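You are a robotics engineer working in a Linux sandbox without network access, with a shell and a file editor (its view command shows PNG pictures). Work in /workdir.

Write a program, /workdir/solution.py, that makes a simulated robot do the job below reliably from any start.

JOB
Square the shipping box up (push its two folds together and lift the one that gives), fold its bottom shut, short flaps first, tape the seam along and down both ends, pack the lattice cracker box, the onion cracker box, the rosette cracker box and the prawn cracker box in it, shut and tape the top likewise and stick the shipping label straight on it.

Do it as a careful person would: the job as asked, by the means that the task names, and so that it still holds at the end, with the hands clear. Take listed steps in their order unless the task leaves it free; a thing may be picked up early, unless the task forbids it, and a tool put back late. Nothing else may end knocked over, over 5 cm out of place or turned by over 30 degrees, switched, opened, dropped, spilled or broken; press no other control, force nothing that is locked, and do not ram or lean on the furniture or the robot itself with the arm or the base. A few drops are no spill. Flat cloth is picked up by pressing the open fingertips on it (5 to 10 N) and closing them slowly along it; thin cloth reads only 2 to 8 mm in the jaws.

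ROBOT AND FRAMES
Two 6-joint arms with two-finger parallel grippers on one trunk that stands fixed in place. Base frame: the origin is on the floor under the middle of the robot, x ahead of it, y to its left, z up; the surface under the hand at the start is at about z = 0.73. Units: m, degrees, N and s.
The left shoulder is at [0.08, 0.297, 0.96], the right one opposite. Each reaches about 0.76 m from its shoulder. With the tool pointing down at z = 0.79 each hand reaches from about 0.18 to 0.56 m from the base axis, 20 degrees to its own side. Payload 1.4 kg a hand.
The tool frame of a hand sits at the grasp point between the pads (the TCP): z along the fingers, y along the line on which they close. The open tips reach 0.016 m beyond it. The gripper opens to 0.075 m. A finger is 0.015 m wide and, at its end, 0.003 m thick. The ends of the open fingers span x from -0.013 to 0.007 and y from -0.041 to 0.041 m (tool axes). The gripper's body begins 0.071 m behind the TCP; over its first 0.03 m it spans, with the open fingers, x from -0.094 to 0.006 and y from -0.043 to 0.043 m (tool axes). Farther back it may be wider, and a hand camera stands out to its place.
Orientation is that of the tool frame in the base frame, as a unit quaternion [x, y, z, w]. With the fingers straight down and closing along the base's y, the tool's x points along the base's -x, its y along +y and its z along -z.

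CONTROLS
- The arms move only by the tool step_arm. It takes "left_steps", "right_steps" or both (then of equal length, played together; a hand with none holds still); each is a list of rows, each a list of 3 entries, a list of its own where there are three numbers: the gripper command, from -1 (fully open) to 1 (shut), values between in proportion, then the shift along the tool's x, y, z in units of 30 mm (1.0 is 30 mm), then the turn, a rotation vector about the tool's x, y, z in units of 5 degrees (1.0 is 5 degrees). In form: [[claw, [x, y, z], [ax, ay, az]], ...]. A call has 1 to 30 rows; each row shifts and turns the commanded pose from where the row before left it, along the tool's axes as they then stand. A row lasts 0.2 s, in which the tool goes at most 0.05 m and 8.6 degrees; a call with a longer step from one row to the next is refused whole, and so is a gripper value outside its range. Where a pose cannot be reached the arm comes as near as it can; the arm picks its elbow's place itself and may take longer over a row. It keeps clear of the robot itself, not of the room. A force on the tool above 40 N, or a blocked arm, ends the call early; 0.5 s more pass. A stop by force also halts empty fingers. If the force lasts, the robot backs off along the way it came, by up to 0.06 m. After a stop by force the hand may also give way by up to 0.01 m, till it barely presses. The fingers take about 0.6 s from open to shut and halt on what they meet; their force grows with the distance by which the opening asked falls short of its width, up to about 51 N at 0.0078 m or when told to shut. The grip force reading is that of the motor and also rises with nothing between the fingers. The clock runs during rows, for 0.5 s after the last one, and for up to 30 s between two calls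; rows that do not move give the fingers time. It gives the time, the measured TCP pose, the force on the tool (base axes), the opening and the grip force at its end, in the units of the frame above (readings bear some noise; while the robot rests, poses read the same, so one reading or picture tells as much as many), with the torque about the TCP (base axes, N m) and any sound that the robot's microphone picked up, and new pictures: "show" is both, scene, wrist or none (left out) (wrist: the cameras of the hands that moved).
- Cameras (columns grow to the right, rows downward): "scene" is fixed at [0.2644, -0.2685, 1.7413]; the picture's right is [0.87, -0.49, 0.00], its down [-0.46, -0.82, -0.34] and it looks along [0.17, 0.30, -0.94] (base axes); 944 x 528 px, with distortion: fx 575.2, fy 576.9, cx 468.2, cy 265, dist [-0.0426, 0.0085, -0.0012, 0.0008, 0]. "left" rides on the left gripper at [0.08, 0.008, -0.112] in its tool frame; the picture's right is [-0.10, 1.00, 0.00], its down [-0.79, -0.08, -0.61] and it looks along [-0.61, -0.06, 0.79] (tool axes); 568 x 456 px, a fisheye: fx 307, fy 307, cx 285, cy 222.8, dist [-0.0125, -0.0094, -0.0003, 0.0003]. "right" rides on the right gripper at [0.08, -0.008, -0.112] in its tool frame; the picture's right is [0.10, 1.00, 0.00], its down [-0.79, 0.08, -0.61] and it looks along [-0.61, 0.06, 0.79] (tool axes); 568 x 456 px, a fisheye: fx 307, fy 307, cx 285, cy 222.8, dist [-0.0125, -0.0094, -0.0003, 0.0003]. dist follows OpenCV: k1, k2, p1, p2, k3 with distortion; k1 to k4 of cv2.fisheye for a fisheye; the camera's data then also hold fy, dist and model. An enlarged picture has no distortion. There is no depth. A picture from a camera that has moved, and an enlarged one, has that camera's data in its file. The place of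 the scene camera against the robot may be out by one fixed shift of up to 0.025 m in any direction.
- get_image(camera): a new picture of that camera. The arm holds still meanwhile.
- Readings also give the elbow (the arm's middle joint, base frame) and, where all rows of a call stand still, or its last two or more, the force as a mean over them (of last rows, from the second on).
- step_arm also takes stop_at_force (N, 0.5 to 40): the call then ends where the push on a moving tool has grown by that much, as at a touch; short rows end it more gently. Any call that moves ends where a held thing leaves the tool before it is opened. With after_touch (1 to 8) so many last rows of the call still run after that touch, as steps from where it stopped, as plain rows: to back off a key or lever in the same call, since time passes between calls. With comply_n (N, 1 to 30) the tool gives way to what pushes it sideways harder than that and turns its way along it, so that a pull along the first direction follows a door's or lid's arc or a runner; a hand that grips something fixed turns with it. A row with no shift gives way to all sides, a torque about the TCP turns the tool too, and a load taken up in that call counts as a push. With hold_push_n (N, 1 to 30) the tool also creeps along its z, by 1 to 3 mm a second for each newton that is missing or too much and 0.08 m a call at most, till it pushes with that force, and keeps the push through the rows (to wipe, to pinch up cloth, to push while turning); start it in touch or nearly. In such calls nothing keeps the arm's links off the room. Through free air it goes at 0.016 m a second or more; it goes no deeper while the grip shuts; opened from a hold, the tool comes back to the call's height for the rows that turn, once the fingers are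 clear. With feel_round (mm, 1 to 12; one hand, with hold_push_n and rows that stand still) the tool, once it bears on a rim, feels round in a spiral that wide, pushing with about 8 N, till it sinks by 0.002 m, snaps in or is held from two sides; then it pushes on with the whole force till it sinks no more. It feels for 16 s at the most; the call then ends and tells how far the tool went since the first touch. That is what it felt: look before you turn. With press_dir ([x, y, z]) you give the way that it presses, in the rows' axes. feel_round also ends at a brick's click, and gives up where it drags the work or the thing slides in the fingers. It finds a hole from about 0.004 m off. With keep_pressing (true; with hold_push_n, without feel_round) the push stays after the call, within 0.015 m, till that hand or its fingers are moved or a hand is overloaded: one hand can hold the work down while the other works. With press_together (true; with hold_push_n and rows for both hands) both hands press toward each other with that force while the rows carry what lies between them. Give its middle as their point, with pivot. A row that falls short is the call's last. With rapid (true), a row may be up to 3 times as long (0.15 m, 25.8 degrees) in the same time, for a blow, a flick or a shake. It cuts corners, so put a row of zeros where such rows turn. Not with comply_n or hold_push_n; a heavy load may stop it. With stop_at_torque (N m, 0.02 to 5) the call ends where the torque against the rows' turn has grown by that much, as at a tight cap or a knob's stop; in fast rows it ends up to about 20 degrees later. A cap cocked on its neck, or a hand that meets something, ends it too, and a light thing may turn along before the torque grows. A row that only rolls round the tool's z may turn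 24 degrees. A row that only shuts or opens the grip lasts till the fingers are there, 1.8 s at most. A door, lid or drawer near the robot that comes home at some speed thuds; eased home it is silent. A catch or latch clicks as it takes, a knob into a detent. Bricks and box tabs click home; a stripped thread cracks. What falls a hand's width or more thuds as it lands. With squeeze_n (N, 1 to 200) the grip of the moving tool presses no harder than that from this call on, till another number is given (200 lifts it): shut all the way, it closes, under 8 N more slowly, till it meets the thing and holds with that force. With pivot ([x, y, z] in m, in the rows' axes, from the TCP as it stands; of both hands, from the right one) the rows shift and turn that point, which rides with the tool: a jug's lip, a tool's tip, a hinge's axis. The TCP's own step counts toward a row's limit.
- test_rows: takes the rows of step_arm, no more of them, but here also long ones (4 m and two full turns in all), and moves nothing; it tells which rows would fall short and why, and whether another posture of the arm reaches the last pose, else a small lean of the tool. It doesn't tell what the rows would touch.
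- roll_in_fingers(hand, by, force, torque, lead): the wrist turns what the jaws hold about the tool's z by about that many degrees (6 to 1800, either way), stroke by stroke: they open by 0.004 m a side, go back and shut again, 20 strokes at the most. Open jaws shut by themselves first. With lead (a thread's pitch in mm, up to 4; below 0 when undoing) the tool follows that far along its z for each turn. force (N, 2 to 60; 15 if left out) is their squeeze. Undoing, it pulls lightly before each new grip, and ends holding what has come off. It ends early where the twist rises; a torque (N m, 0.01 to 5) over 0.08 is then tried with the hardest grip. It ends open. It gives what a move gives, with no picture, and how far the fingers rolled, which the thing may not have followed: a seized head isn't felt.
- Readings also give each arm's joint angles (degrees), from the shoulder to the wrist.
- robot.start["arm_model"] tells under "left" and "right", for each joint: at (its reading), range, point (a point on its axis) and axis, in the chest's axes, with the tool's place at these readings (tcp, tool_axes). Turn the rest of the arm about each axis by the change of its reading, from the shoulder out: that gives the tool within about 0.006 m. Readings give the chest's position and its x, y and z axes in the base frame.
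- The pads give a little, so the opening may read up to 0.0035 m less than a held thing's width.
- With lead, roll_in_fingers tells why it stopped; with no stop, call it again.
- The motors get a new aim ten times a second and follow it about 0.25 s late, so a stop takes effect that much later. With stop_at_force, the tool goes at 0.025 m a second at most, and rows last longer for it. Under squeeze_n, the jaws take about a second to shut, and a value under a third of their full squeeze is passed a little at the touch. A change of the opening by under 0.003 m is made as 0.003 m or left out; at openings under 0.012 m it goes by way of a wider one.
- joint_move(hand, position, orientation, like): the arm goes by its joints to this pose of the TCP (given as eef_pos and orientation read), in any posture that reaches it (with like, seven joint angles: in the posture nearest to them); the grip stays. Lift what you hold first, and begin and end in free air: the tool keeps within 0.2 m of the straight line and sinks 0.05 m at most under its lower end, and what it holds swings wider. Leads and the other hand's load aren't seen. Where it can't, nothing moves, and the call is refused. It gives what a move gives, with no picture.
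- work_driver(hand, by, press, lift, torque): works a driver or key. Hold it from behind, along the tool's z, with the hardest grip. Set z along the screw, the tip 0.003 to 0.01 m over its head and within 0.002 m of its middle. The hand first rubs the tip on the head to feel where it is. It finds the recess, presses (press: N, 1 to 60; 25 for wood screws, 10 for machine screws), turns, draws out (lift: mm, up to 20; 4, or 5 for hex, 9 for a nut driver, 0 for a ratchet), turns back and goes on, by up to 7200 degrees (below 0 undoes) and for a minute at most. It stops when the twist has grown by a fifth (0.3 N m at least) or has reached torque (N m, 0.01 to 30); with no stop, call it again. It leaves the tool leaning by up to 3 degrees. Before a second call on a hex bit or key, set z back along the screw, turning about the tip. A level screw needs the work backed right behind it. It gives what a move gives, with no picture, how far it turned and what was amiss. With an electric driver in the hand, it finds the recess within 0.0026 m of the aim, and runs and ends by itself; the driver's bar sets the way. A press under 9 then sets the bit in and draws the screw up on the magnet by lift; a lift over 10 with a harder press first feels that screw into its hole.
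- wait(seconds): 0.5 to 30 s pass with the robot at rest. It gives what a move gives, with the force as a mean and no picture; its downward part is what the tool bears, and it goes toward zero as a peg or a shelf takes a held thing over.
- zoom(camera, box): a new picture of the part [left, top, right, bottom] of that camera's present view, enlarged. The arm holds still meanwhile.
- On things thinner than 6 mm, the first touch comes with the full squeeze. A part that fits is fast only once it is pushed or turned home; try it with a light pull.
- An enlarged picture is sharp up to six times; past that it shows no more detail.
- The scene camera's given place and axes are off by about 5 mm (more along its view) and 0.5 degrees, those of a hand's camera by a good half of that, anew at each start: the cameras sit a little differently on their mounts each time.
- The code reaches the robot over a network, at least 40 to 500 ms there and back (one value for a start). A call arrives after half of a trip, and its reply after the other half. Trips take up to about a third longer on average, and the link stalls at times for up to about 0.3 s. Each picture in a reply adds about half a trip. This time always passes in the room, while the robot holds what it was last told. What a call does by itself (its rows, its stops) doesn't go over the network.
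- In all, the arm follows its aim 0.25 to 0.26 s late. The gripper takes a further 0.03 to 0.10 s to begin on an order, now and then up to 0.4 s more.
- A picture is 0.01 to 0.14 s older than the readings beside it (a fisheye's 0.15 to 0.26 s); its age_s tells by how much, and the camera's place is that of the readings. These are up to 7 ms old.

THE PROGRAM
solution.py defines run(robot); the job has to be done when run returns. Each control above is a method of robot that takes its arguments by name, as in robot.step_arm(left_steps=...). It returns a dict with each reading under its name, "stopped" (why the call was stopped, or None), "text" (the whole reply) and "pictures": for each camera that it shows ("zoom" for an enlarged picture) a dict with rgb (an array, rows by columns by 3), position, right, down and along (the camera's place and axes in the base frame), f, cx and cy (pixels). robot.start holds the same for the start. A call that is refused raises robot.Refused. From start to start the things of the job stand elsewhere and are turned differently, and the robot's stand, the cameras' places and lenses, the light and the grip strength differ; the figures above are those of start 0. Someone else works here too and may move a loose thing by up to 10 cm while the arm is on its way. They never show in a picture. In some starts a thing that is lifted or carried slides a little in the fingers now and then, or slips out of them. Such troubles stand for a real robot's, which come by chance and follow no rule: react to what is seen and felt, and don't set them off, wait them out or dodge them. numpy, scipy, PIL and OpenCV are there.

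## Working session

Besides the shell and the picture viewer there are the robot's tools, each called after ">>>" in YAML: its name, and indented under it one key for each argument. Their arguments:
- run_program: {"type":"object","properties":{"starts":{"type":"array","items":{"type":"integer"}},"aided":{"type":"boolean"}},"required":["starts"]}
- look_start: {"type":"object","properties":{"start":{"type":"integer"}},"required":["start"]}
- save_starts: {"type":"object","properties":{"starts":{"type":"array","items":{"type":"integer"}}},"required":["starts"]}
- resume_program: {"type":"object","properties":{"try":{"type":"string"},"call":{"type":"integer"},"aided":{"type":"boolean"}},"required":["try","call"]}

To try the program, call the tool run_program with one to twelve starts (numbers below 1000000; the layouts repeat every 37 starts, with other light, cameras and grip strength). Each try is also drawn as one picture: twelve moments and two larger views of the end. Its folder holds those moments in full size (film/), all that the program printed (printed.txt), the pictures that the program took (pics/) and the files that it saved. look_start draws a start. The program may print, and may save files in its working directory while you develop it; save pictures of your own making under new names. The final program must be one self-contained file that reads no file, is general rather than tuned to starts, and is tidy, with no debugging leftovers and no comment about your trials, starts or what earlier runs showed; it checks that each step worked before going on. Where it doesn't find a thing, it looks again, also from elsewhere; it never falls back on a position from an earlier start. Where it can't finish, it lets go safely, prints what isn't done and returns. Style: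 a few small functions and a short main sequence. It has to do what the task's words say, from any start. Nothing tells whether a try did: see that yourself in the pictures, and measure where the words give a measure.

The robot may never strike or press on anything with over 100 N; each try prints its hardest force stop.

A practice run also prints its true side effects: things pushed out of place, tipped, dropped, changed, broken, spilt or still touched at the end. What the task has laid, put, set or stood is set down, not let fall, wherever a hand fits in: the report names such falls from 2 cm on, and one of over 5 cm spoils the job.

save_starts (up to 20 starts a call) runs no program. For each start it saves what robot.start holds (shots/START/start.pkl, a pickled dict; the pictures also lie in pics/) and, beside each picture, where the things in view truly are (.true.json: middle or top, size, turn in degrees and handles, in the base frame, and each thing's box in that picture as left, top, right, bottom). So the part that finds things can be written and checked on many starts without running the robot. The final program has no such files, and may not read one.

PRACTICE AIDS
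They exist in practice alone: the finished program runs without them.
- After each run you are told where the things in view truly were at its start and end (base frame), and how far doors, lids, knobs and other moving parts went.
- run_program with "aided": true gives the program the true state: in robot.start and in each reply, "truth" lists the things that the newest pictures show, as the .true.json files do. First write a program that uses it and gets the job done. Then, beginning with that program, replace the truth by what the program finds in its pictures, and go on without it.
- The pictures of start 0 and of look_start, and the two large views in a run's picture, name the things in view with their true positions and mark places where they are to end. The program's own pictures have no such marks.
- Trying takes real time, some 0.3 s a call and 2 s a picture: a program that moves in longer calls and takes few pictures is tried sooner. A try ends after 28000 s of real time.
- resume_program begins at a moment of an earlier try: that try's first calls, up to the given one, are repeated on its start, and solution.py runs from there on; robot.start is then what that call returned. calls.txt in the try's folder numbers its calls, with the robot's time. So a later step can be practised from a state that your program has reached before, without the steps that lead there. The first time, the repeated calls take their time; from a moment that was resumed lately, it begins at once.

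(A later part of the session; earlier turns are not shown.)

```bash
cd /workdir; cat src/f_box.py
```

```text
# ---------------------------------------------------------------- the shipping box

FOOTPRINT = grid((-0.11, -0.04, 0.04, 0.11), (-0.08, 0, 0.08), [0])
LEFT, RIGHT, NEAR, FAR = range(4)


def skew(shear, wall):
    """From the middle of a sheared box to the frame that fits its near (-1) or far (1) wall."""
    return pose(0.081 * wall * (toward(shear) - Y))


class Station:
    """Some work at the box: the height of its frame, the spot liked for it, the turns allowed and the hands' goals."""

    def __init__(self, scene, z, liked, turns, goals, outline=FOOTPRINT):
        self.scene, self.z, self.liked, self.turns, self.goals, self.outline = scene, z, liked, np.array(turns), goals, outline

    def rate(self, frames, but=(), least=-10):
        """Scores frames by their room and by how easy the goals are.

        A goal may hold several poses, of which the easiest counts, or several stages of those.
        """
        blocks, score = self.scene.blocks("box", *but), self.scene.room(frames, self.outline, ("box",) + but)
        for arm, goal in self.goals:
            good = score > least
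            score[good] = np.minimum(score[good], arm.ease(frames[good, None, None], goal, blocks, 0.04, least=least).min(1).max(1))
        return score

    def best(self, but=(), enough=14):
        """A frame at which the goals are easy, as near to the liked spot as may be, and its score."""
        spots = grid(np.arange(0.26, 0.6, 0.012), np.arange(-0.34, 0.12, 0.012), self.liked[2] + self.turns)
        costs, best = length((spots - self.liked) * [25, 25, 0.12]), (-np.inf, None, None)
        for part in np.array_split(costs.argsort(), 12):
            if enough - costs[part[0]] > best[0]:
                frames = level(spots[part], self.z)
                score = self.rate(frames, but, max(-15, best[0] + costs[part[0]]))
                best = max(best, *zip(np.minimum(score, enough) - costs[part], frames, score), key=lambda choice: choice[0])
        return best[1:]


class Box:
    """The opened box: the frame of its middle, its shear, and the angles of its upper and lower flaps."""

    def __init__(self, scene, T, shear):
        self.scene, self.rig, self.T, self.shear = scene, scene.rig, T, shear
        self.upper, self.lower = np.zeros((2, 4))
        self.grip = None
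        scene.box = self

    @property
    def empty(self):
        return self.lower.max() < 45

    def wall(self, wall):
        return self.T @ skew(self.shear, wall)

    def faces(self):
        return carton(self.shear, self.upper, self.lower)

    def blocks(self):
        return [(pose(middle, frame(np.cross(a, b), a)), np.array([length(a), length(b), 0.002]))
                for middle, a, b in moved(self.T, self.faces())]

    def fit(self, views, lost, reach, shear, bend):
        """Fits the frame, the shear and the upper flaps to views; returns the share of the outline that shows."""
        if lost:
            spots = grid(*[np.arange(-0.14, 0.14, 0.013)] * 2, range(-40, 41, 8)) + self.T[:3, 3] * [1, 1, 0]
            spot = next(search(views, model((moved(pose(R=self.T[:3, :3]), self.faces()), "card")), self.T[2, 3], spots, 1))
            self.T, reach = level(spot, self.T[2, 3]) @ pose(R=self.T[:3, :3]), 0.02
        near = self.wall(-1)
        fit = Fit(lambda x: moved(nudged(near, x[:6]) @ skew(x[6], 1), carton(x[6], x[7:], self.lower)), ["card"] * 12,
                  np.r_[np.zeros(6), self.shear, self.upper],
                  np.r_[1 + 4 * lost, 1 + 4 * lost, 400 * reach, reach, reach, 0.003 + 0.008 * lost, shear, np.broadcast_to(bend, 4)], views, reach)
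        self.shear, self.upper = fit.x[6], fit.x[7:]
        self.T = nudged(near, fit.x[:6] * [0, 0, 1, 1, 1, 0]) @ skew(self.shear, 1)
        return fit.share

    def look(self, reach=0.015, shear=2, bend=5, or_else=(), unlikely=()):
        """Corrects what is known of the box from pictures, and returns how far it is from where it was.

        or_else and unlikely list other states that it may be in.
        """
        views, before, tried = self.scene.views(self.T[:3, 3]), self.T, []
        for lost in (False, True):
            for doubt, state in [(0, {})] + [(0.03, state) for state in or_else] + [(0.12, state) for state in unlikely]:
                box = copy.copy(self)
                vars(box).update(state)
                share = box.fit(views, lost, reach, shear, bend)
                area = sum(view.covered(box.blocks(), "card", before[:3, 3]) for view in views)
                tried.append((share + 40 * area - doubt - 0.04 * lost, share, box))
            _, share, box = max(tried, key=lambda trial: trial[0])
            if share > (0.45 if lost else 0.58):
                vars(self).update(vars(box))
                return length(self.T[:3, 3] - before[:3, 3])
        raise Trouble("the box is not where it should be")

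    def take(self, arm, wall, grip):
        """Grips the near or far upper flap; grip gives the hand's pose for the flap's angle."""
        def goal():
            return self.wall(wall) @ grip(self.upper[FAR if wall > 0 else NEAR])

        for _ in range(4):
            away = self.way_off(arm, goal())
            self.scene.transit(arm, shifted(goal(), away), 0.06)
            if self.look() > 0.02:
                continue
            self.rig.settle({arm: shifted(goal(), 0.6 * away)}, tries=1)
            self.rig.settle({arm: goal()})
            self.rig.grip(arm, 0, 4, squeeze_n=200)
            if arm.width > 0.001:
                return self.hold(arm, wall)
            self.leave(arm)
        raise Trouble("the %s hand got no grip on the flap" % arm.name)

    def hold(self, arm, wall):
        self.grip = arm, wall, inverse(self.wall(wall)) @ arm.pose

    def leave(self, arm):
        self.rig.grip(arm, 0.052, 2)
        self.rig.go({arm: shifted(arm.pose, self.way_off(arm, arm.pose))}, speed=0.02)

    def way_off(self, arm, T):
        """The shift that takes open fingers off a flap: back along them as far as the arm can, else out past its edge."""
        ways = np.array([(0.07, 0.035), (0.04, 0.05), (0.015, 0.06), (-0.005, 0.07)]) @ [-T[:3, 2], self.T[:3, 2]]
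        return arm.easiest(pose(), shifted(T, ways), self.scene.blocks("box"))[0][:3, 3] - T[:3, 3]

    def carry(self, goal, lift=0.006):
        """Takes the box by the flap that is held to a new frame, with its lowest edge lift above the table."""
        arm, wall, grip = self.grip
        grip, faces = skew(self.shear, wall) @ grip, self.faces()
        corners = (grid([1], (-1, 1), (-1, 1)) @ faces).reshape(-1, 3)
        way = [blend(self.T, goal, share) for share in np.linspace(0, 1, 7)]
        way = [raised(B, TABLE + lift - place(B, corners)[:, 2].min()) for B in way]
        arm.carry(None, 1.2, inverse(grip)[:3, 3])
        for stage in (way[:3], way[3:5], way[5:]):
            self.rig.go({arm: [B @ grip for B in stage]}, learn=0.6, speed=0.015, turn=5)
        arm.carry(None)
        self.rig.settle({arm: goal @ grip}, learn=0.6)
        check(arm.width > 0.001, "the box slipped out of the %s hand" % arm.name)
        self.T = raised(goal, 0)


def next_slide(scene, F, goal, outline, points):
    """The best stage on the way from frame F to the goal, and the points at which the hands press for that."""
    rig, blocks = scene.rig, scene.blocks("box")
    way = spot_of(goal) - spot_of(F)
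    way[2] = wrapped(way[2])
    steps = np.vstack([way, grid(*[np.arange(-0.12, 0.13, 0.02)] * 2, range(-36, 37, 9))])
    frames = level(spot_of(F) + steps * np.linspace(0, 1, 4)[:, None, None], F[2, 3])
    room = scene.room(frames, outline, ("box",))
    fine = (room.min(0) > min(2, room[0, 0] - 3)) & (np.abs(steps) < (0.15, 0.15, 46)).all(1)
    for i in np.argsort(length((steps - way) * [1, 1, 0.003]) + ~fine)[:200]:
        P = place(frames[:, i], points)
        easy = [np.minimum(arm.ease(pose(), pressing(arm, P), blocks, 0.02).min(0), 10) for arm in rig.arms]
        score = np.minimum(easy[0][:, None], easy[1]) * ((P[:, :, None, 1] - P[:, None, :, 1]).min(0) > 0.115)
        if score.max() > 4:
            pair = np.unravel_index((score + 15 * length(points[:, None] - points) * (score > 4)).argmax(), score.shape)
            return frames[1:, i], dict(zip(rig.arms, points[list(pair)]))
    raise Trouble("the box cannot be slid to where it is needed")


def slide(box, station, points, lying=pose()):
    """Slides the flat or the closed box, under two pressing hands, to where the work at it is easy."""
    scene, rig = box.scene, box.rig
    goal, best = station.best(enough=12)

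    def hands(F, z=0., force=0.):
        return {arm: (raised(pressing(arm, place(F, point)), z), -force * Z) for arm, point in chosen.items()}

    for _ in range(7):
        F = box.T @ inverse(lying)
        if station.rate(F[None])[0] > min(7, best - 3) or apart(F, goal) < 0.018:
            return
        frames, chosen = next_slide(scene, F, goal, station.outline, points)
        for arm, (T, _) in hands(F, 0.015).items():
            scene.transit(arm, backed(T, 0.03), 0.02)
        if box.look(0.015, 0.1, 0.1) > 0.02:
            continue
        rig.go(hands(box.T @ inverse(lying), 0.015), speed=0.015)
        rig.go(hands(box.T @ inverse(lying), 0, 5), learn=0.6, touching=rig.arms, speed=0.007)
        for F in frames:
            rig.go(hands(F, 0, 5), learn=0.6, touching=rig.arms, speed=0.01)
        box.T = F @ lying
        for _ in range(4):
            box.look(0.025, 0.1, 0.1)
            lack = difference(frames[-1] @ lying, box.T)
            if apart(frames[-1] @ lying, box.T) < 0.01 or length(lack[3:]) > 0.05:
                break
            F = nudged(F, lack)
            rig.go(hands(F, 0, 5), learn=0.3, touching=rig.arms, speed=0.007)
            box.T = nudged(box.T, lack / 2)
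        rig.go({arm: [arm.pose, backed(arm.pose, 0.06)] for arm in rig.arms}, speed=0.015)
        box.look(0.02, 0.1, 0.1)


# ---------------------------------------------------------------- squaring up

FLAT_OUTLINE = grid(np.linspace(-0.19, 0.19, 7), np.linspace(-0.13, 0.13, 5), [0])
PRISED = pose((-0.02, 0, 0)) @ LYING @ skew(2, -1) @ skew(25, 1)


def opening_station(box):
    (left, right), (x, y, heading) = box.rig.arms, spot_of(box.T)
    goals = [(left, (at_fold(1, 0.214), 20 * X - 6 * Z)), (right, at_fold(-1, 0.22)), (right, shifted(at_fold(-1, 0.06), 0.16 * Z))]
    goals += [(left, PRISED @ skew(25, 1) @ T) for T in SCOOP]
    return Station(box.scene, THINGS["flat"][1], (x, y, np.clip(wrapped(heading + 90), -20, 15) - 90), range(-42, 43, 6), goals, FLAT_OUTLINE)


def prise(box):
    """Pushes the flat box's two folds together and lifts the right one, so that the box stays a little open."""
    scene, rig, (left, right) = box.scene, box.rig, box.rig.arms
    F = box.T @ inverse(LYING)
    pin, pusher = (arm.easiest(F, at_fold(arm.side, 0.217), scene.blocks("box"), 0)[0] for arm in rig.arms)
    scene.transit(left, F @ raised(pin, 0.05), 0)
    scene.transit(right, F @ raised(pusher, 0.05), 0)
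    if box.look(0.015, 0.1, 0.1) > 0.02:
        return
    F = box.T @ inverse(LYING)
    rig.settle({left: raised(pin, 0.02), right: raised(pusher, 0.02)}, F)
    rig.go({left: raised(pin, -0.014), right: raised(pusher, -0.014)}, F, speed=0.005)
    pin, pusher = (pose((inverse(F) @ arm.pose)[:3, 3], T[:3, :3]) for arm, T in ((left, pin), (right, pusher)))

    def push(stages):
        """Stages are the force and the height of the right hand; returns how far that is from where it landed."""
        rig.go({left: [(pin, 0.9 * max(force, 3) * X - 6 * Z) for force, _ in stages],
                right: [(shifted(pusher, (x + 0.016 * (force == 0), 0, z)), -force * X) for force, z in stages]}, F, speed=0.01)
        return (inverse(F) @ right.pose - pusher)[[0, 2], 3]

    rig.go({left: [(pin, -6 * Z), (pin, 3 * X - 6 * Z)], right: [raised(pusher, 0.008), shifted(pusher, (-0.075, 0, 0.006))]}, F, speed=0.012)
    x, bias = (inverse(F) @ right.pose - pusher)[[0, 2], 3] - [0, 0.006]
    for height in (0.007, 0.005, 0.009, 0.003, 0.006, 0.008):
        for _ in range(4):
            reached, z = push([(0, height - bias), (4, height - bias)])
            bias += z - height
            if abs(z - height) < 0.001:
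                break
        x = reached
        if x - push([(10, height), (12, height + 0.025), (26, height + 0.03), (24, height + 0.07)])[0] > 0.025:
            arc = [shifted(pusher, (x - 0.162, 0, 0) + 0.162 * toward(angle)[[0, 2, 1]]) for angle in (55, 80, 60, 45, 28)]
            rig.go({left: (pin, 4 * X - 6 * Z), right: [(T, -4 * X) for T in arc[:2]] + arc[2:]}, F, speed=0.015)
            break
        push([(12, height), (0, height)])
    rig.go({left: [pin, shifted(pin, (-0.02, 0, 0.1))], right: shifted(inverse(F) @ right.pose, (0.03, 0, 0.05))}, F, speed=0.015)
    box.look(0.02, 6, 2, [dict(T=F @ PRISED, shear=25)])


def unfold(box):
    for _ in range(6):
        slide(box, opening_station(box), grid((-0.15, -0.08, 0.08, 0.15), (-0.08, 0, 0.08), [0.004]), LYING)
        prise(box)
        if box.shear > 12:
            return
        box.shear, box.upper, box.T = 2, np.zeros(4), level(spot_of(box.T), THINGS["flat"][1]) @ LYING
    raise Trouble("the flat box would not open")


def standing_station(box):
    left = box.rig.left
    goals = [(left, raised(skew(42, 1) @ LIFTING_GRIP, z)) for z in (0, 0.05)] + [(left, skew(42, -1) @ flap_grip(1, -1))]
    return Station(box.scene, STANDING, (0.44, -0.08, -70), range(-30, 61, 10), goals, FOOTPRINT @ [X, toward(42), Z])


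def stand_up(box):
    """Takes the lying box by the flap on top and stands it on its top flaps."""
    scene, rig, left = box.scene, box.rig, box.rig.left
    grip = LIFTING_GRIP
    goal = standing_station(box).best()[0]
    scene.watch(rig.right, min(goal, box.T, key=lambda T: T[1, 3]))
    for _ in range(3):
        scene.transit(left, raised(box.wall(1) @ SCOOP[0], 0.05), 0.064)
        if box.look(0.015, 4, 2) < 0.02:
            break
    for T in SCOOP[:2]:
        rig.settle({left: T}, box.wall(1))
    left.jaws = 0
    rig.go({left: SCOOP[2]}, box.wall(1), hold=5, squeeze_n=6)
    rig.go({left: SCOOP[3]}, box.wall(1), speed=0.012)
    rig.grip(left, 0, squeeze_n=200)
    check(left.width > 0.001, "the left hand got no grip on the flap")
    box.shear, box.grip = 42, (left, 1, grip)
    box.T = left.pose @ inverse(skew(42, 1) @ grip)
    box.carry(goal, 0.03)
    box.leave(left)
    box.look(0.02, 10)


def square(box):
    """Bends the walls' creases past square, so that they spring back by little."""
    rig, (left, right), B = box.rig, box.rig.arms, box.wall(-1)
    held, start = inverse(B) @ left.pose, shifted(on_right_wall(box.shear), 0.05 * X)
    lifted = [raised(on_right_wall(shear), 0.025) for shear in (60, 85, 100, 114, 95, 75, 60)]
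    box.scene.transit(right, B @ raised(start, 0.025), 0)
    rig.settle({left: raised(held, 0.025)}, B)
    rig.go({right: lifted[:3]}, B, speed=0.015)
    rig.settle({left: raised(held, 0.025), right: lifted[3]}, B)
    rig.go({left: raised(held, 0.025), right: lifted[4:]}, B, speed=0.015)
    rig.settle({left: raised(held, -0.003), right: shifted(lifted[-1], 0.03 * X)}, B)
    box.shear, box.T = 68, B @ skew(68, 1)
    box.look(0.015, 8)
    check(box.shear > 52, "the box did not stay square")
```

```bash
cd /workdir; cat src/g_fold.py src/h_tape.py src/i_flip.py
```

```text
# ---------------------------------------------------------------- folding

def short_flap_station(box, first):
    """The short flaps are folded beginning with the arm first."""
    second = box.rig.other(first)
    goals = [(second, flap_grip(second.side, -1)), (first, end_grip(first.side))] + [(box.rig.left, end_grip(1, angle)) for angle in (0, 58)]
    for arm in box.rig.arms:
        goals += [(arm, on_short_flap(arm.side, 0)), (arm, (on_short_flap(arm.side, 60), 4 * arm.side * X - 6 * Z))]
    goals += [(arm, (on_short_flap(arm.side, 165), -4 * arm.side * X)) for arm in box.rig.arms if arm.side > 0 or arm is first]
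    z = STANDING if first.side < 0 else UPRIGHT
    return Station(box.scene, z, (0.45, -0.08, -85), range(-21, 22, 7), goals)


def bend_short_flap(box, arm, aside):
    """Bends a short flap far down into the box, so that it springs back to level; returns whether it did.

    The push is made aside, by the wall that is held, since it would otherwise shear the box and jam the flap.
    """
    rig, (other, wall, _), side = box.rig, box.grip, arm.side
    B, e, this = box.wall(wall), side * X, np.arange(4) == (LEFT if side > 0 else RIGHT)
    held = inverse(B) @ other.pose

    def on(angle):
        return on_short_flap(side, angle, aside)

    def push(angle, tries):
        force = np.interp(angle, (0, 20, 60, 80), (1, 4, 4, 2)) * spin(1, side * angle) @ e
        rig.settle({arm: (on(angle), force), other: (held, -force * X)}, B, tries, slack=0.025)

    def bent(angle):
        return dict(upper=np.where(this, angle, box.upper))

    def look(angle, or_else, unlikely=()):
        vars(box).update(bent(angle), shear=89, T=B)
        box.look(0.012, 5, np.where(this, 15, 4), [or_else], unlikely)

    box.scene.transit(arm, B @ shifted(on(0), -(0.035 + 0.12 * toward(box.shear)[0]) * e), 0.062)
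    rig.go({arm: shifted(on(0), -0.02 * e)}, B, speed=0.012)
    for angle in (0, 12, 22, 32):
        push(angle, 2)
    look(28, dict(bent(13), shear=107, T=B @ skew(107, -wall)))
    if box.shear > 99 and box.empty:
        rig.go({arm: shifted(on(0), -0.07 * e), other: held}, B, speed=0.015)
        box.shear, box.T = 72, B @ skew(72, -wall)
        return False
    for angle, tries in ((45, 3), (60, 1), (80, 1)):
        push(angle, tries)
    rig.go({arm: [on(110), (on(140), -2 * e), (on(166), -4 * e)], other: [held, (held, 2 * e), (held, 4 * e)]}, B, speed=0.012)
    for _ in range(5):
        deep = shifted(on(166), (inverse(B) @ other.pose - held)[:3, 3] * [1, 1, 0])
        if (inverse(B) @ arm.pose - deep)[:3, 3] @ e < 0.002:
            break
        rig.go({arm: (deep, -4 * e), other: (held, 4 * e)}, B, 1, 0.03)
    rig.go({arm: [on(140), on(110), on(80), on(50), shifted(on(30), -0.03 * e + 0.025 * Z)], other: held}, B, speed=0.02)
    look(90, bent(150), [bent(15), bent(45)])
    box.upper = np.minimum(box.upper, 90)
    return box.upper[this] > 70


def fold_short_flap(box, arm, asides):
    check(any(bend_short_flap(box, arm, aside) for aside in asides), "a short flap would not stay down")


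def trap_short_flap(box):
    """Holds the right flap down on the load while the far flap swings over it."""
    rig, (left, right), B = box.rig, box.rig.arms, box.T
    held = inverse(B) @ left.pose @ inverse(end_grip(1))
    box.scene.transit(right, B @ shifted(holding_short_flap(0), 0.04 * X), 0)
    for angle in (0, 15, 30, 45, 60, 80, 97):
        rig.settle({right: holding_short_flap(angle), left: held @ end_grip(1)}, B)
    for angle in (20, 40, 60):
        rig.settle({right: holding_short_flap(97), left: held @ end_grip(1, angle)}, B)
    rig.go({right: [holding_short_flap(80), holding_short_flap(50), shifted(holding_short_flap(30), (0.05, 0, 0.01))]}, B, speed=0.015)
    box.upper[[RIGHT, FAR]] = 86, 58


def fold_short_flaps(box):
    """Each short flap is pushed against a hold on the long flap that keeps the box square."""
    empty = box.empty
    first, second = box.rig.arms[::-1] if empty else box.rig.arms
    box.take(second, -1, lambda angle: flap_grip(second.side, -1, angle))
    goal = short_flap_station(box, first).best()[0]
    box.scene.watch(first, goal)
    box.carry(goal @ skew(box.shear, 1))
    box.look()
    if empty:
        square(box)
    fold_short_flap(box, first, (-0.029, -0.034, -0.038) if empty else (-0.022,) * 3)
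    box.take(first, 1, lambda angle: end_grip(first.side, angle))
    box.leave(second)
    if empty:
        fold_short_flap(box, second, (0, 0, 0))
        box.take(second, 1, lambda angle: end_grip(1, angle))
        box.leave(first)
        held = box.rig.left.pose @ inverse(end_grip(1, box.upper[FAR]))
        for angle in (20, 40, 60):
            box.rig.settle({second: end_grip(1, angle)}, held)
        box.upper[FAR] = 58
    else:
        trap_short_flap(box)
    box.look()
    check(box.upper[[LEFT, RIGHT]].min() > 75 and box.upper[FAR] > 40, "the short flaps are not under the far flap")
    box.hold(box.rig.left, 1)


def taping_station(box, z):
    left, right = box.rig.arms
    gunner = holding(copy.copy(right), "gun", TAPING_GRIP)
    goals = [(left, end_grip(1, 58)), (left, end_grip(1, 28)), (right, on_near_flap(0)), (right, (on_near_flap(90), -11 * Z)),
             (left, on_far_flap(15, 0.06)), (left, (on_far_flap(88, 0.044), -10 * Z)), (left, (on_lid(0), -14 * Z))]
    goals += [(gunner, (rolling(x, height, tilt) @ TAPING_GRIP, np.array(force))) for x, height, tilt, force in (
        (0.145, -0.05, -15, (0, 0, 0)), (0.14, 0.03, -15, (0, 0, 0)), (0, 0.012, 0, (0, 0, -7)), (-0.09, 0.012, 50, (0, 0, -5)),
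        (-0.15, -0.055, 50, (0, 0, 0)), (-0.125, -0.055, 32, (4, 0, 0)))]
    goals += [] if z == STANDING else [(left, laying(1)[:, None]), (right, on_label(0.025, 0))]
    return Station(box.scene, z, (0.47, -0.12, -40), range(-24, 19, 6), goals)


def lift_off(box, arm, away):
    """Takes a pressing hand off the lid: first its force, then straight up, then away."""
    T = inverse(box.T) @ arm.pose
    box.rig.go({arm: [T, raised(T, 0.03), shifted(T, away)]}, box.T, speed=0.015)


def press_seam(box, stages):
    """Brings the left hand's two fingers down on the long flaps; a stage is the far flap's angle and the jaws' width."""
    rig, left, B = box.rig, box.rig.left, box.T
    box.scene.transit(left, B @ raised(on_far_flap(*stages[0]), 0.045), stages[0][1])
    for angle, width in (*stages, (80, 0.044)):
        left.jaws = width
        rig.settle({left: on_far_flap(angle, width)}, B, slack=0.027)
    rig.settle({left: (on_far_flap(88, 0.044), -10 * Z)}, B, learn=0.5, touching=[left])
    box.upper = np.full(4, 90.)


def fold_long_flaps(box):
    """Turns the box by its far flap, folds the near flap and ends with the left hand pressing on both."""
    scene, rig, (left, right) = box.scene, box.rig, box.rig.arms
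    goal = taping_station(box, STANDING if box.empty else UPRIGHT).best()[0]
    scene.watch(right, goal)
    box.carry(goal, 0.003)
    box.look()
    B = box.T
    held = inverse(B) @ left.pose @ inverse(end_grip(1, 58))
    scene.transit(right, B @ shifted(on_near_flap(0), -0.035 * Y), 0.06)
    for near, far in ((0, 58), (15, 58), (30, 58), (42, 45), (56, 28), (72, 28), (88, 28)):
        force = min(7, near / 2) * spin(0, -near) @ Y
        rig.settle({right: (on_near_flap(near), force), left: (held @ end_grip(1, far), -0.8 * force[1] * Y)}, B, 4, 0.004, slack=0.03)
    rig.settle({right: (on_near_flap(90), -11 * Z)}, B, learn=0.7, touching=[right])
    box.leave(left)
    box.upper[[NEAR, FAR]] = 88, 27
    box.look(bend=(2, 2, 8, 8))
    check(box.upper[NEAR] > 70, "the near flap did not go down")
    press_seam(box, ((15, 0.06), (32, 0.06), (48, 0.05), (64, 0.044)))
    lift_off(box, right, (0, -0.06, 0.07))
    box.look(bend=(1, 1, 8, 8))
    check(box.upper.min() > 80, "the long flaps are not held down")


# ---------------------------------------------------------------- taping

class Strip:
    """One strip of tape, rolled up the right end, along the seam and down the left end.

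    Heights count from the lid as the roller feels it. Each stretch returns whether the tape was heard to run.
    """

    def __init__(self, box):
        self.box, self.rig, self.B, (self.left, self.right) = box, box.rig, box.T, box.rig.arms
        lean = np.clip(difference(TAPING_GRIP, self.right.grip)[1], -3, 3)
        self.grip = pose(ROLLER, spin(1, lean)) @ pose(-ROLLER) @ self.right.grip
        self.x = 0.

    def roll(self, x, z, tilt, push=(0, 0, 0), y=0., learn=0.4, speed=0.015, lid=None):
        """Moves the roller, and the left hand if it has a goal on the lid; returns where the roller has got to."""
        goals = {self.right: (rolling(x, z, tilt, y) @ self.grip, np.array(push)), **({self.left: lid} if lid else {})}
        self.rig.go(goals, self.B, learn, touching=[arm for arm in goals if goals[arm][1].any()], speed=speed)
        return place(inverse(self.B) @ self.right.pose, self.right.tip) - LID * Z

    def hover(self, x, z, tilt, y=0.):
        self.rig.settle({self.right: rolling(x, z, tilt, y) @ self.grip}, self.B, 4, 0.004, 0.7, 0.015)

    def sounds(self):
        """The tape's sounds since this was last asked."""
        heard, self.rig.heard = self.rig.heard, ""
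        return re.findall("rip|snap", heard)

    def up_right_end(self):
        self.hover(0.085, 0.025, -15, -0.055)
        self.B = raised(self.B, self.roll(0.085, 0.008, -15, -4 * Z, -0.055, speed=0.006)[2] - 0.012)
        self.roll(0.1, 0.03, -15, y=-0.04)
        self.roll(0.15, 0.02, -15)
        self.hover(0.14, -0.043, -15)
        self.sounds()
        for z in (-0.043, -0.025, -0.008):
            self.x = self.roll(0.122, z, -15, -4.5 * X)[0]
        sounds = self.sounds()
        self.roll(self.x + 0.016, -0.01, -15)
        self.roll(self.x + 0.016, 0.024, -15)
        return sounds.count("rip") > 1 and sounds[-1] == "rip"

    def along_seam(self):
        """The left hand gives up the seam once the tape holds it, and then keeps the box from sliding."""
        box, rig, left = self.box, self.rig, self.left
        self.hover(self.x - 0.018, 0.02, -15)
        for x, tilt in ((self.x - 0.018, -15), (0.07, -10), (0.04, -5), (0.015, 0)):
            self.roll(x, 0.012, tilt, -7 * Z)
        if set(self.sounds()) != {"rip"}:
            return False
        lift_off(box, left, (-0.06, 0.1, 0.06))
        box.scene.transit(left, box.T @ backed(on_lid(0.04), 0.03), 0)
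        for x, tilt in ((-0.015, 15), (-0.045, 32), (-0.075, 48)):
            self.roll(x, 0.012, tilt, -7 * Z)
        rig.settle({left: on_lid(0.025)}, box.T)
        rig.go({left: (on_lid(0.002), -14 * Z)}, box.T, 0.5, touching=[left], speed=0.008)
        top = self.roll(-0.09, 0.012, 50, -5 * Z)[2]
        for x in np.arange(-0.1, -0.16, -0.01):
            self.x, _, z = self.roll(x, 0.012, 50, -4 * Z, learn=0.2)
            if z < top - 0.008:
                break
        self.B = raised(self.B, top - 0.012)
        self.hover(self.x - 0.008, -0.014, 50)
        return set(self.sounds()) == {"rip"}

    def down_left_end(self):
        """Ends by tipping the gun until its blade parts the tape."""
        x = self.x
        for z in (-0.014, -0.034, -0.052):
            x = self.roll(x + 0.004, z, 50, 4.5 * X, lid=(on_lid(0.002), -14 * Z - 3 * X))[0] - 0.004
        sounds = self.sounds()
        for tilt in (40, 32, 25):
            if "snap" not in self.rig.heard:
                self.roll(x + 0.004, -0.052, tilt, 4 * X)
        self.roll(x - 0.035, -0.05, 35, lid=(on_lid(0.002), -8 * Z))
        self.roll(x - 0.04, 0.05, 35)
        return sounds[:2] == ["rip", "rip"]


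def take_gun(scene):
    """Takes the gun up for taping, unless it still sits well in the hand."""
    right = scene.rig.right
    for _ in range(8):
        if "gun" not in scene.at and still_held(scene, right, "gun"):
            if regard_gun(scene) and apart(right.grip, TAPING_GRIP) < 0.035:
                return
            put(scene, right, "gun", scene.aside["gun"])
        elif readiness(scene, "gun")[1] < 3:
            clear_away(scene, "gun")
        else:
            take(scene, right, "gun", GUN_GRIP)
    raise Trouble("the tape gun could not be taken up")


def tape(box):
    """Lays a strip on the seam that the left hand holds shut, and returns whether it is whole."""
    scene, rig, (left, right) = box.scene, box.rig, box.rig.arms
    scene.transit(right, box.T @ rolling(0.1, 0.06, -15, -0.05) @ TAPING_GRIP, speed=0.025)
    if right.width < 0.012 or not regard_gun(scene):
        return False
    strip = Strip(box)
    whole = strip.up_right_end() and strip.along_seam() and strip.down_left_end()
    rig.go({right: [right.pose, raised(right.pose, 0.04)]}, speed=0.015)
    lift_off(box, left, (-0.04, 0.04, 0.06))
    scene.watch(left, box.T)
    return whole


def tape_seam(box):
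    scene, right, sprung = box.scene, box.rig.right, dict(upper=np.array([90, 90, 53, 53.]))
    for attempt in range(5):
        take_gun(scene)
        if attempt:
            scene.transit(right, box.T @ rolling(0.16, 0.1, -15, -0.05) @ TAPING_GRIP, speed=0.025)
            box.look(0.03, 1, 3, [sprung])
            press_seam(box, ((45, 0.072), (64, 0.053)))
            box.look(bend=(1, 1, 8, 8))
        if tape(box):
            put(scene, right, "gun", scene.aside["gun"])
            scene.watch(right, box.T)
            box.look(0.03, 1, 3, unlikely=[sprung])
            if box.upper.min() > 80:
                return
    raise Trouble("the tape does not hold the seam")


# ---------------------------------------------------------------- turning over

TURNED = pose((-0.024, 0, UPRIGHT - STANDING))
ON_END = pose((-0.03, 0, -0.017), spin(1, -90))


def turning_station(box):
    goals = [(arm, shifted(clamps(arm.side)[[0, 3, 7]], gap * arm.side * Y)) for arm in box.rig.arms for gap in (-0.015, 0.03)]
    return Station(box.scene, STANDING, (0.42, -0.12, -15), range(-18, 19, 6), goals, grid((-0.17, 0, 0.15), (-0.08, 0, 0.08), [0]))


def roll_over(box):
    """Lifts the box between two fingertips, rolls it over its right end and sets it down on its bottom."""
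    scene, rig = box.scene, box.rig
    slide(box, turning_station(box), grid((-0.085, 0, 0.085), (-0.06, 0.06), [LID - 0.002]))
    ways = {}
    for arm in rig.arms:
        T = clamps(arm.side)
        score = [arm.ease(box.T, goal, scene.blocks("box"), 0, TABLE) for goal in ((T, -9 * arm.side * Y), shifted(T[[0, -1]], 0.03 * arm.side * Y))]
        ways[arm] = T[:, np.vstack(score).min(0).argmax()]

    def hands(stage, gap=0., force=0.):
        return {arm: (shifted(way[stage], gap * arm.side * Y), -force * arm.side * Y) for arm, way in ways.items()}

    for _ in range(3):
        for arm, (T, _) in hands(0, 0.035).items():
            scene.transit(arm, box.T @ T, 0)
        if box.look(0.015, 1, 1) < 0.02:
            break
    rig.settle(hands(0, 0.015), box.T)
    rig.go(hands(0, 0, 3), box.T, 0.6, touching=rig.arms, speed=0.008)
    for stage in range(8):
        rig.go(hands(stage, 0, 9), box.T, 0.6, touching=rig.arms, speed=0.012, turn=5)
        if length(rig.left.pose[:3, 3] - rig.right.pose[:3, 3]) < 0.17:
            break
    rig.go(hands(stage), box.T, speed=0.01)
    rig.go(hands(stage, 0.035), box.T, speed=0.015)
    others = [dict(T=box.T, upper=box.upper, lower=box.lower), dict(T=box.T @ ON_END)]
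    box.T, box.upper, box.lower = box.T @ TURNED, np.zeros(4), np.full(4, 90.)
    for arm in rig.arms:
        scene.watch(arm, box.T)
    box.look(0.03, 1, 2, others)


def turn_over(box):
    for _ in range(4):
        if box.empty:
            roll_over(box)
    check(not box.empty, "the box would not turn over")
    goal = packing_station(box).best()[0]
    way, blocks = np.array([blend(box.T, goal, share) for share in (0, 0.5, 1)]), box.scene.blocks("box")
    arm, wall = max(itertools.product(box.rig.arms, (-1, 1)), key=lambda by: by[0].ease(way, flap_grip(by[0].side, by[1]), blocks).min())
    box.take(arm, wall, lambda angle: flap_grip(arm.side, wall, angle))
    box.carry(goal, 0.006 if box.T[2, 2] > 0.7 else 0.03)
    box.leave(arm)
    box.scene.watch(box.rig.right, goal)
    box.look(0.02, 1)
```

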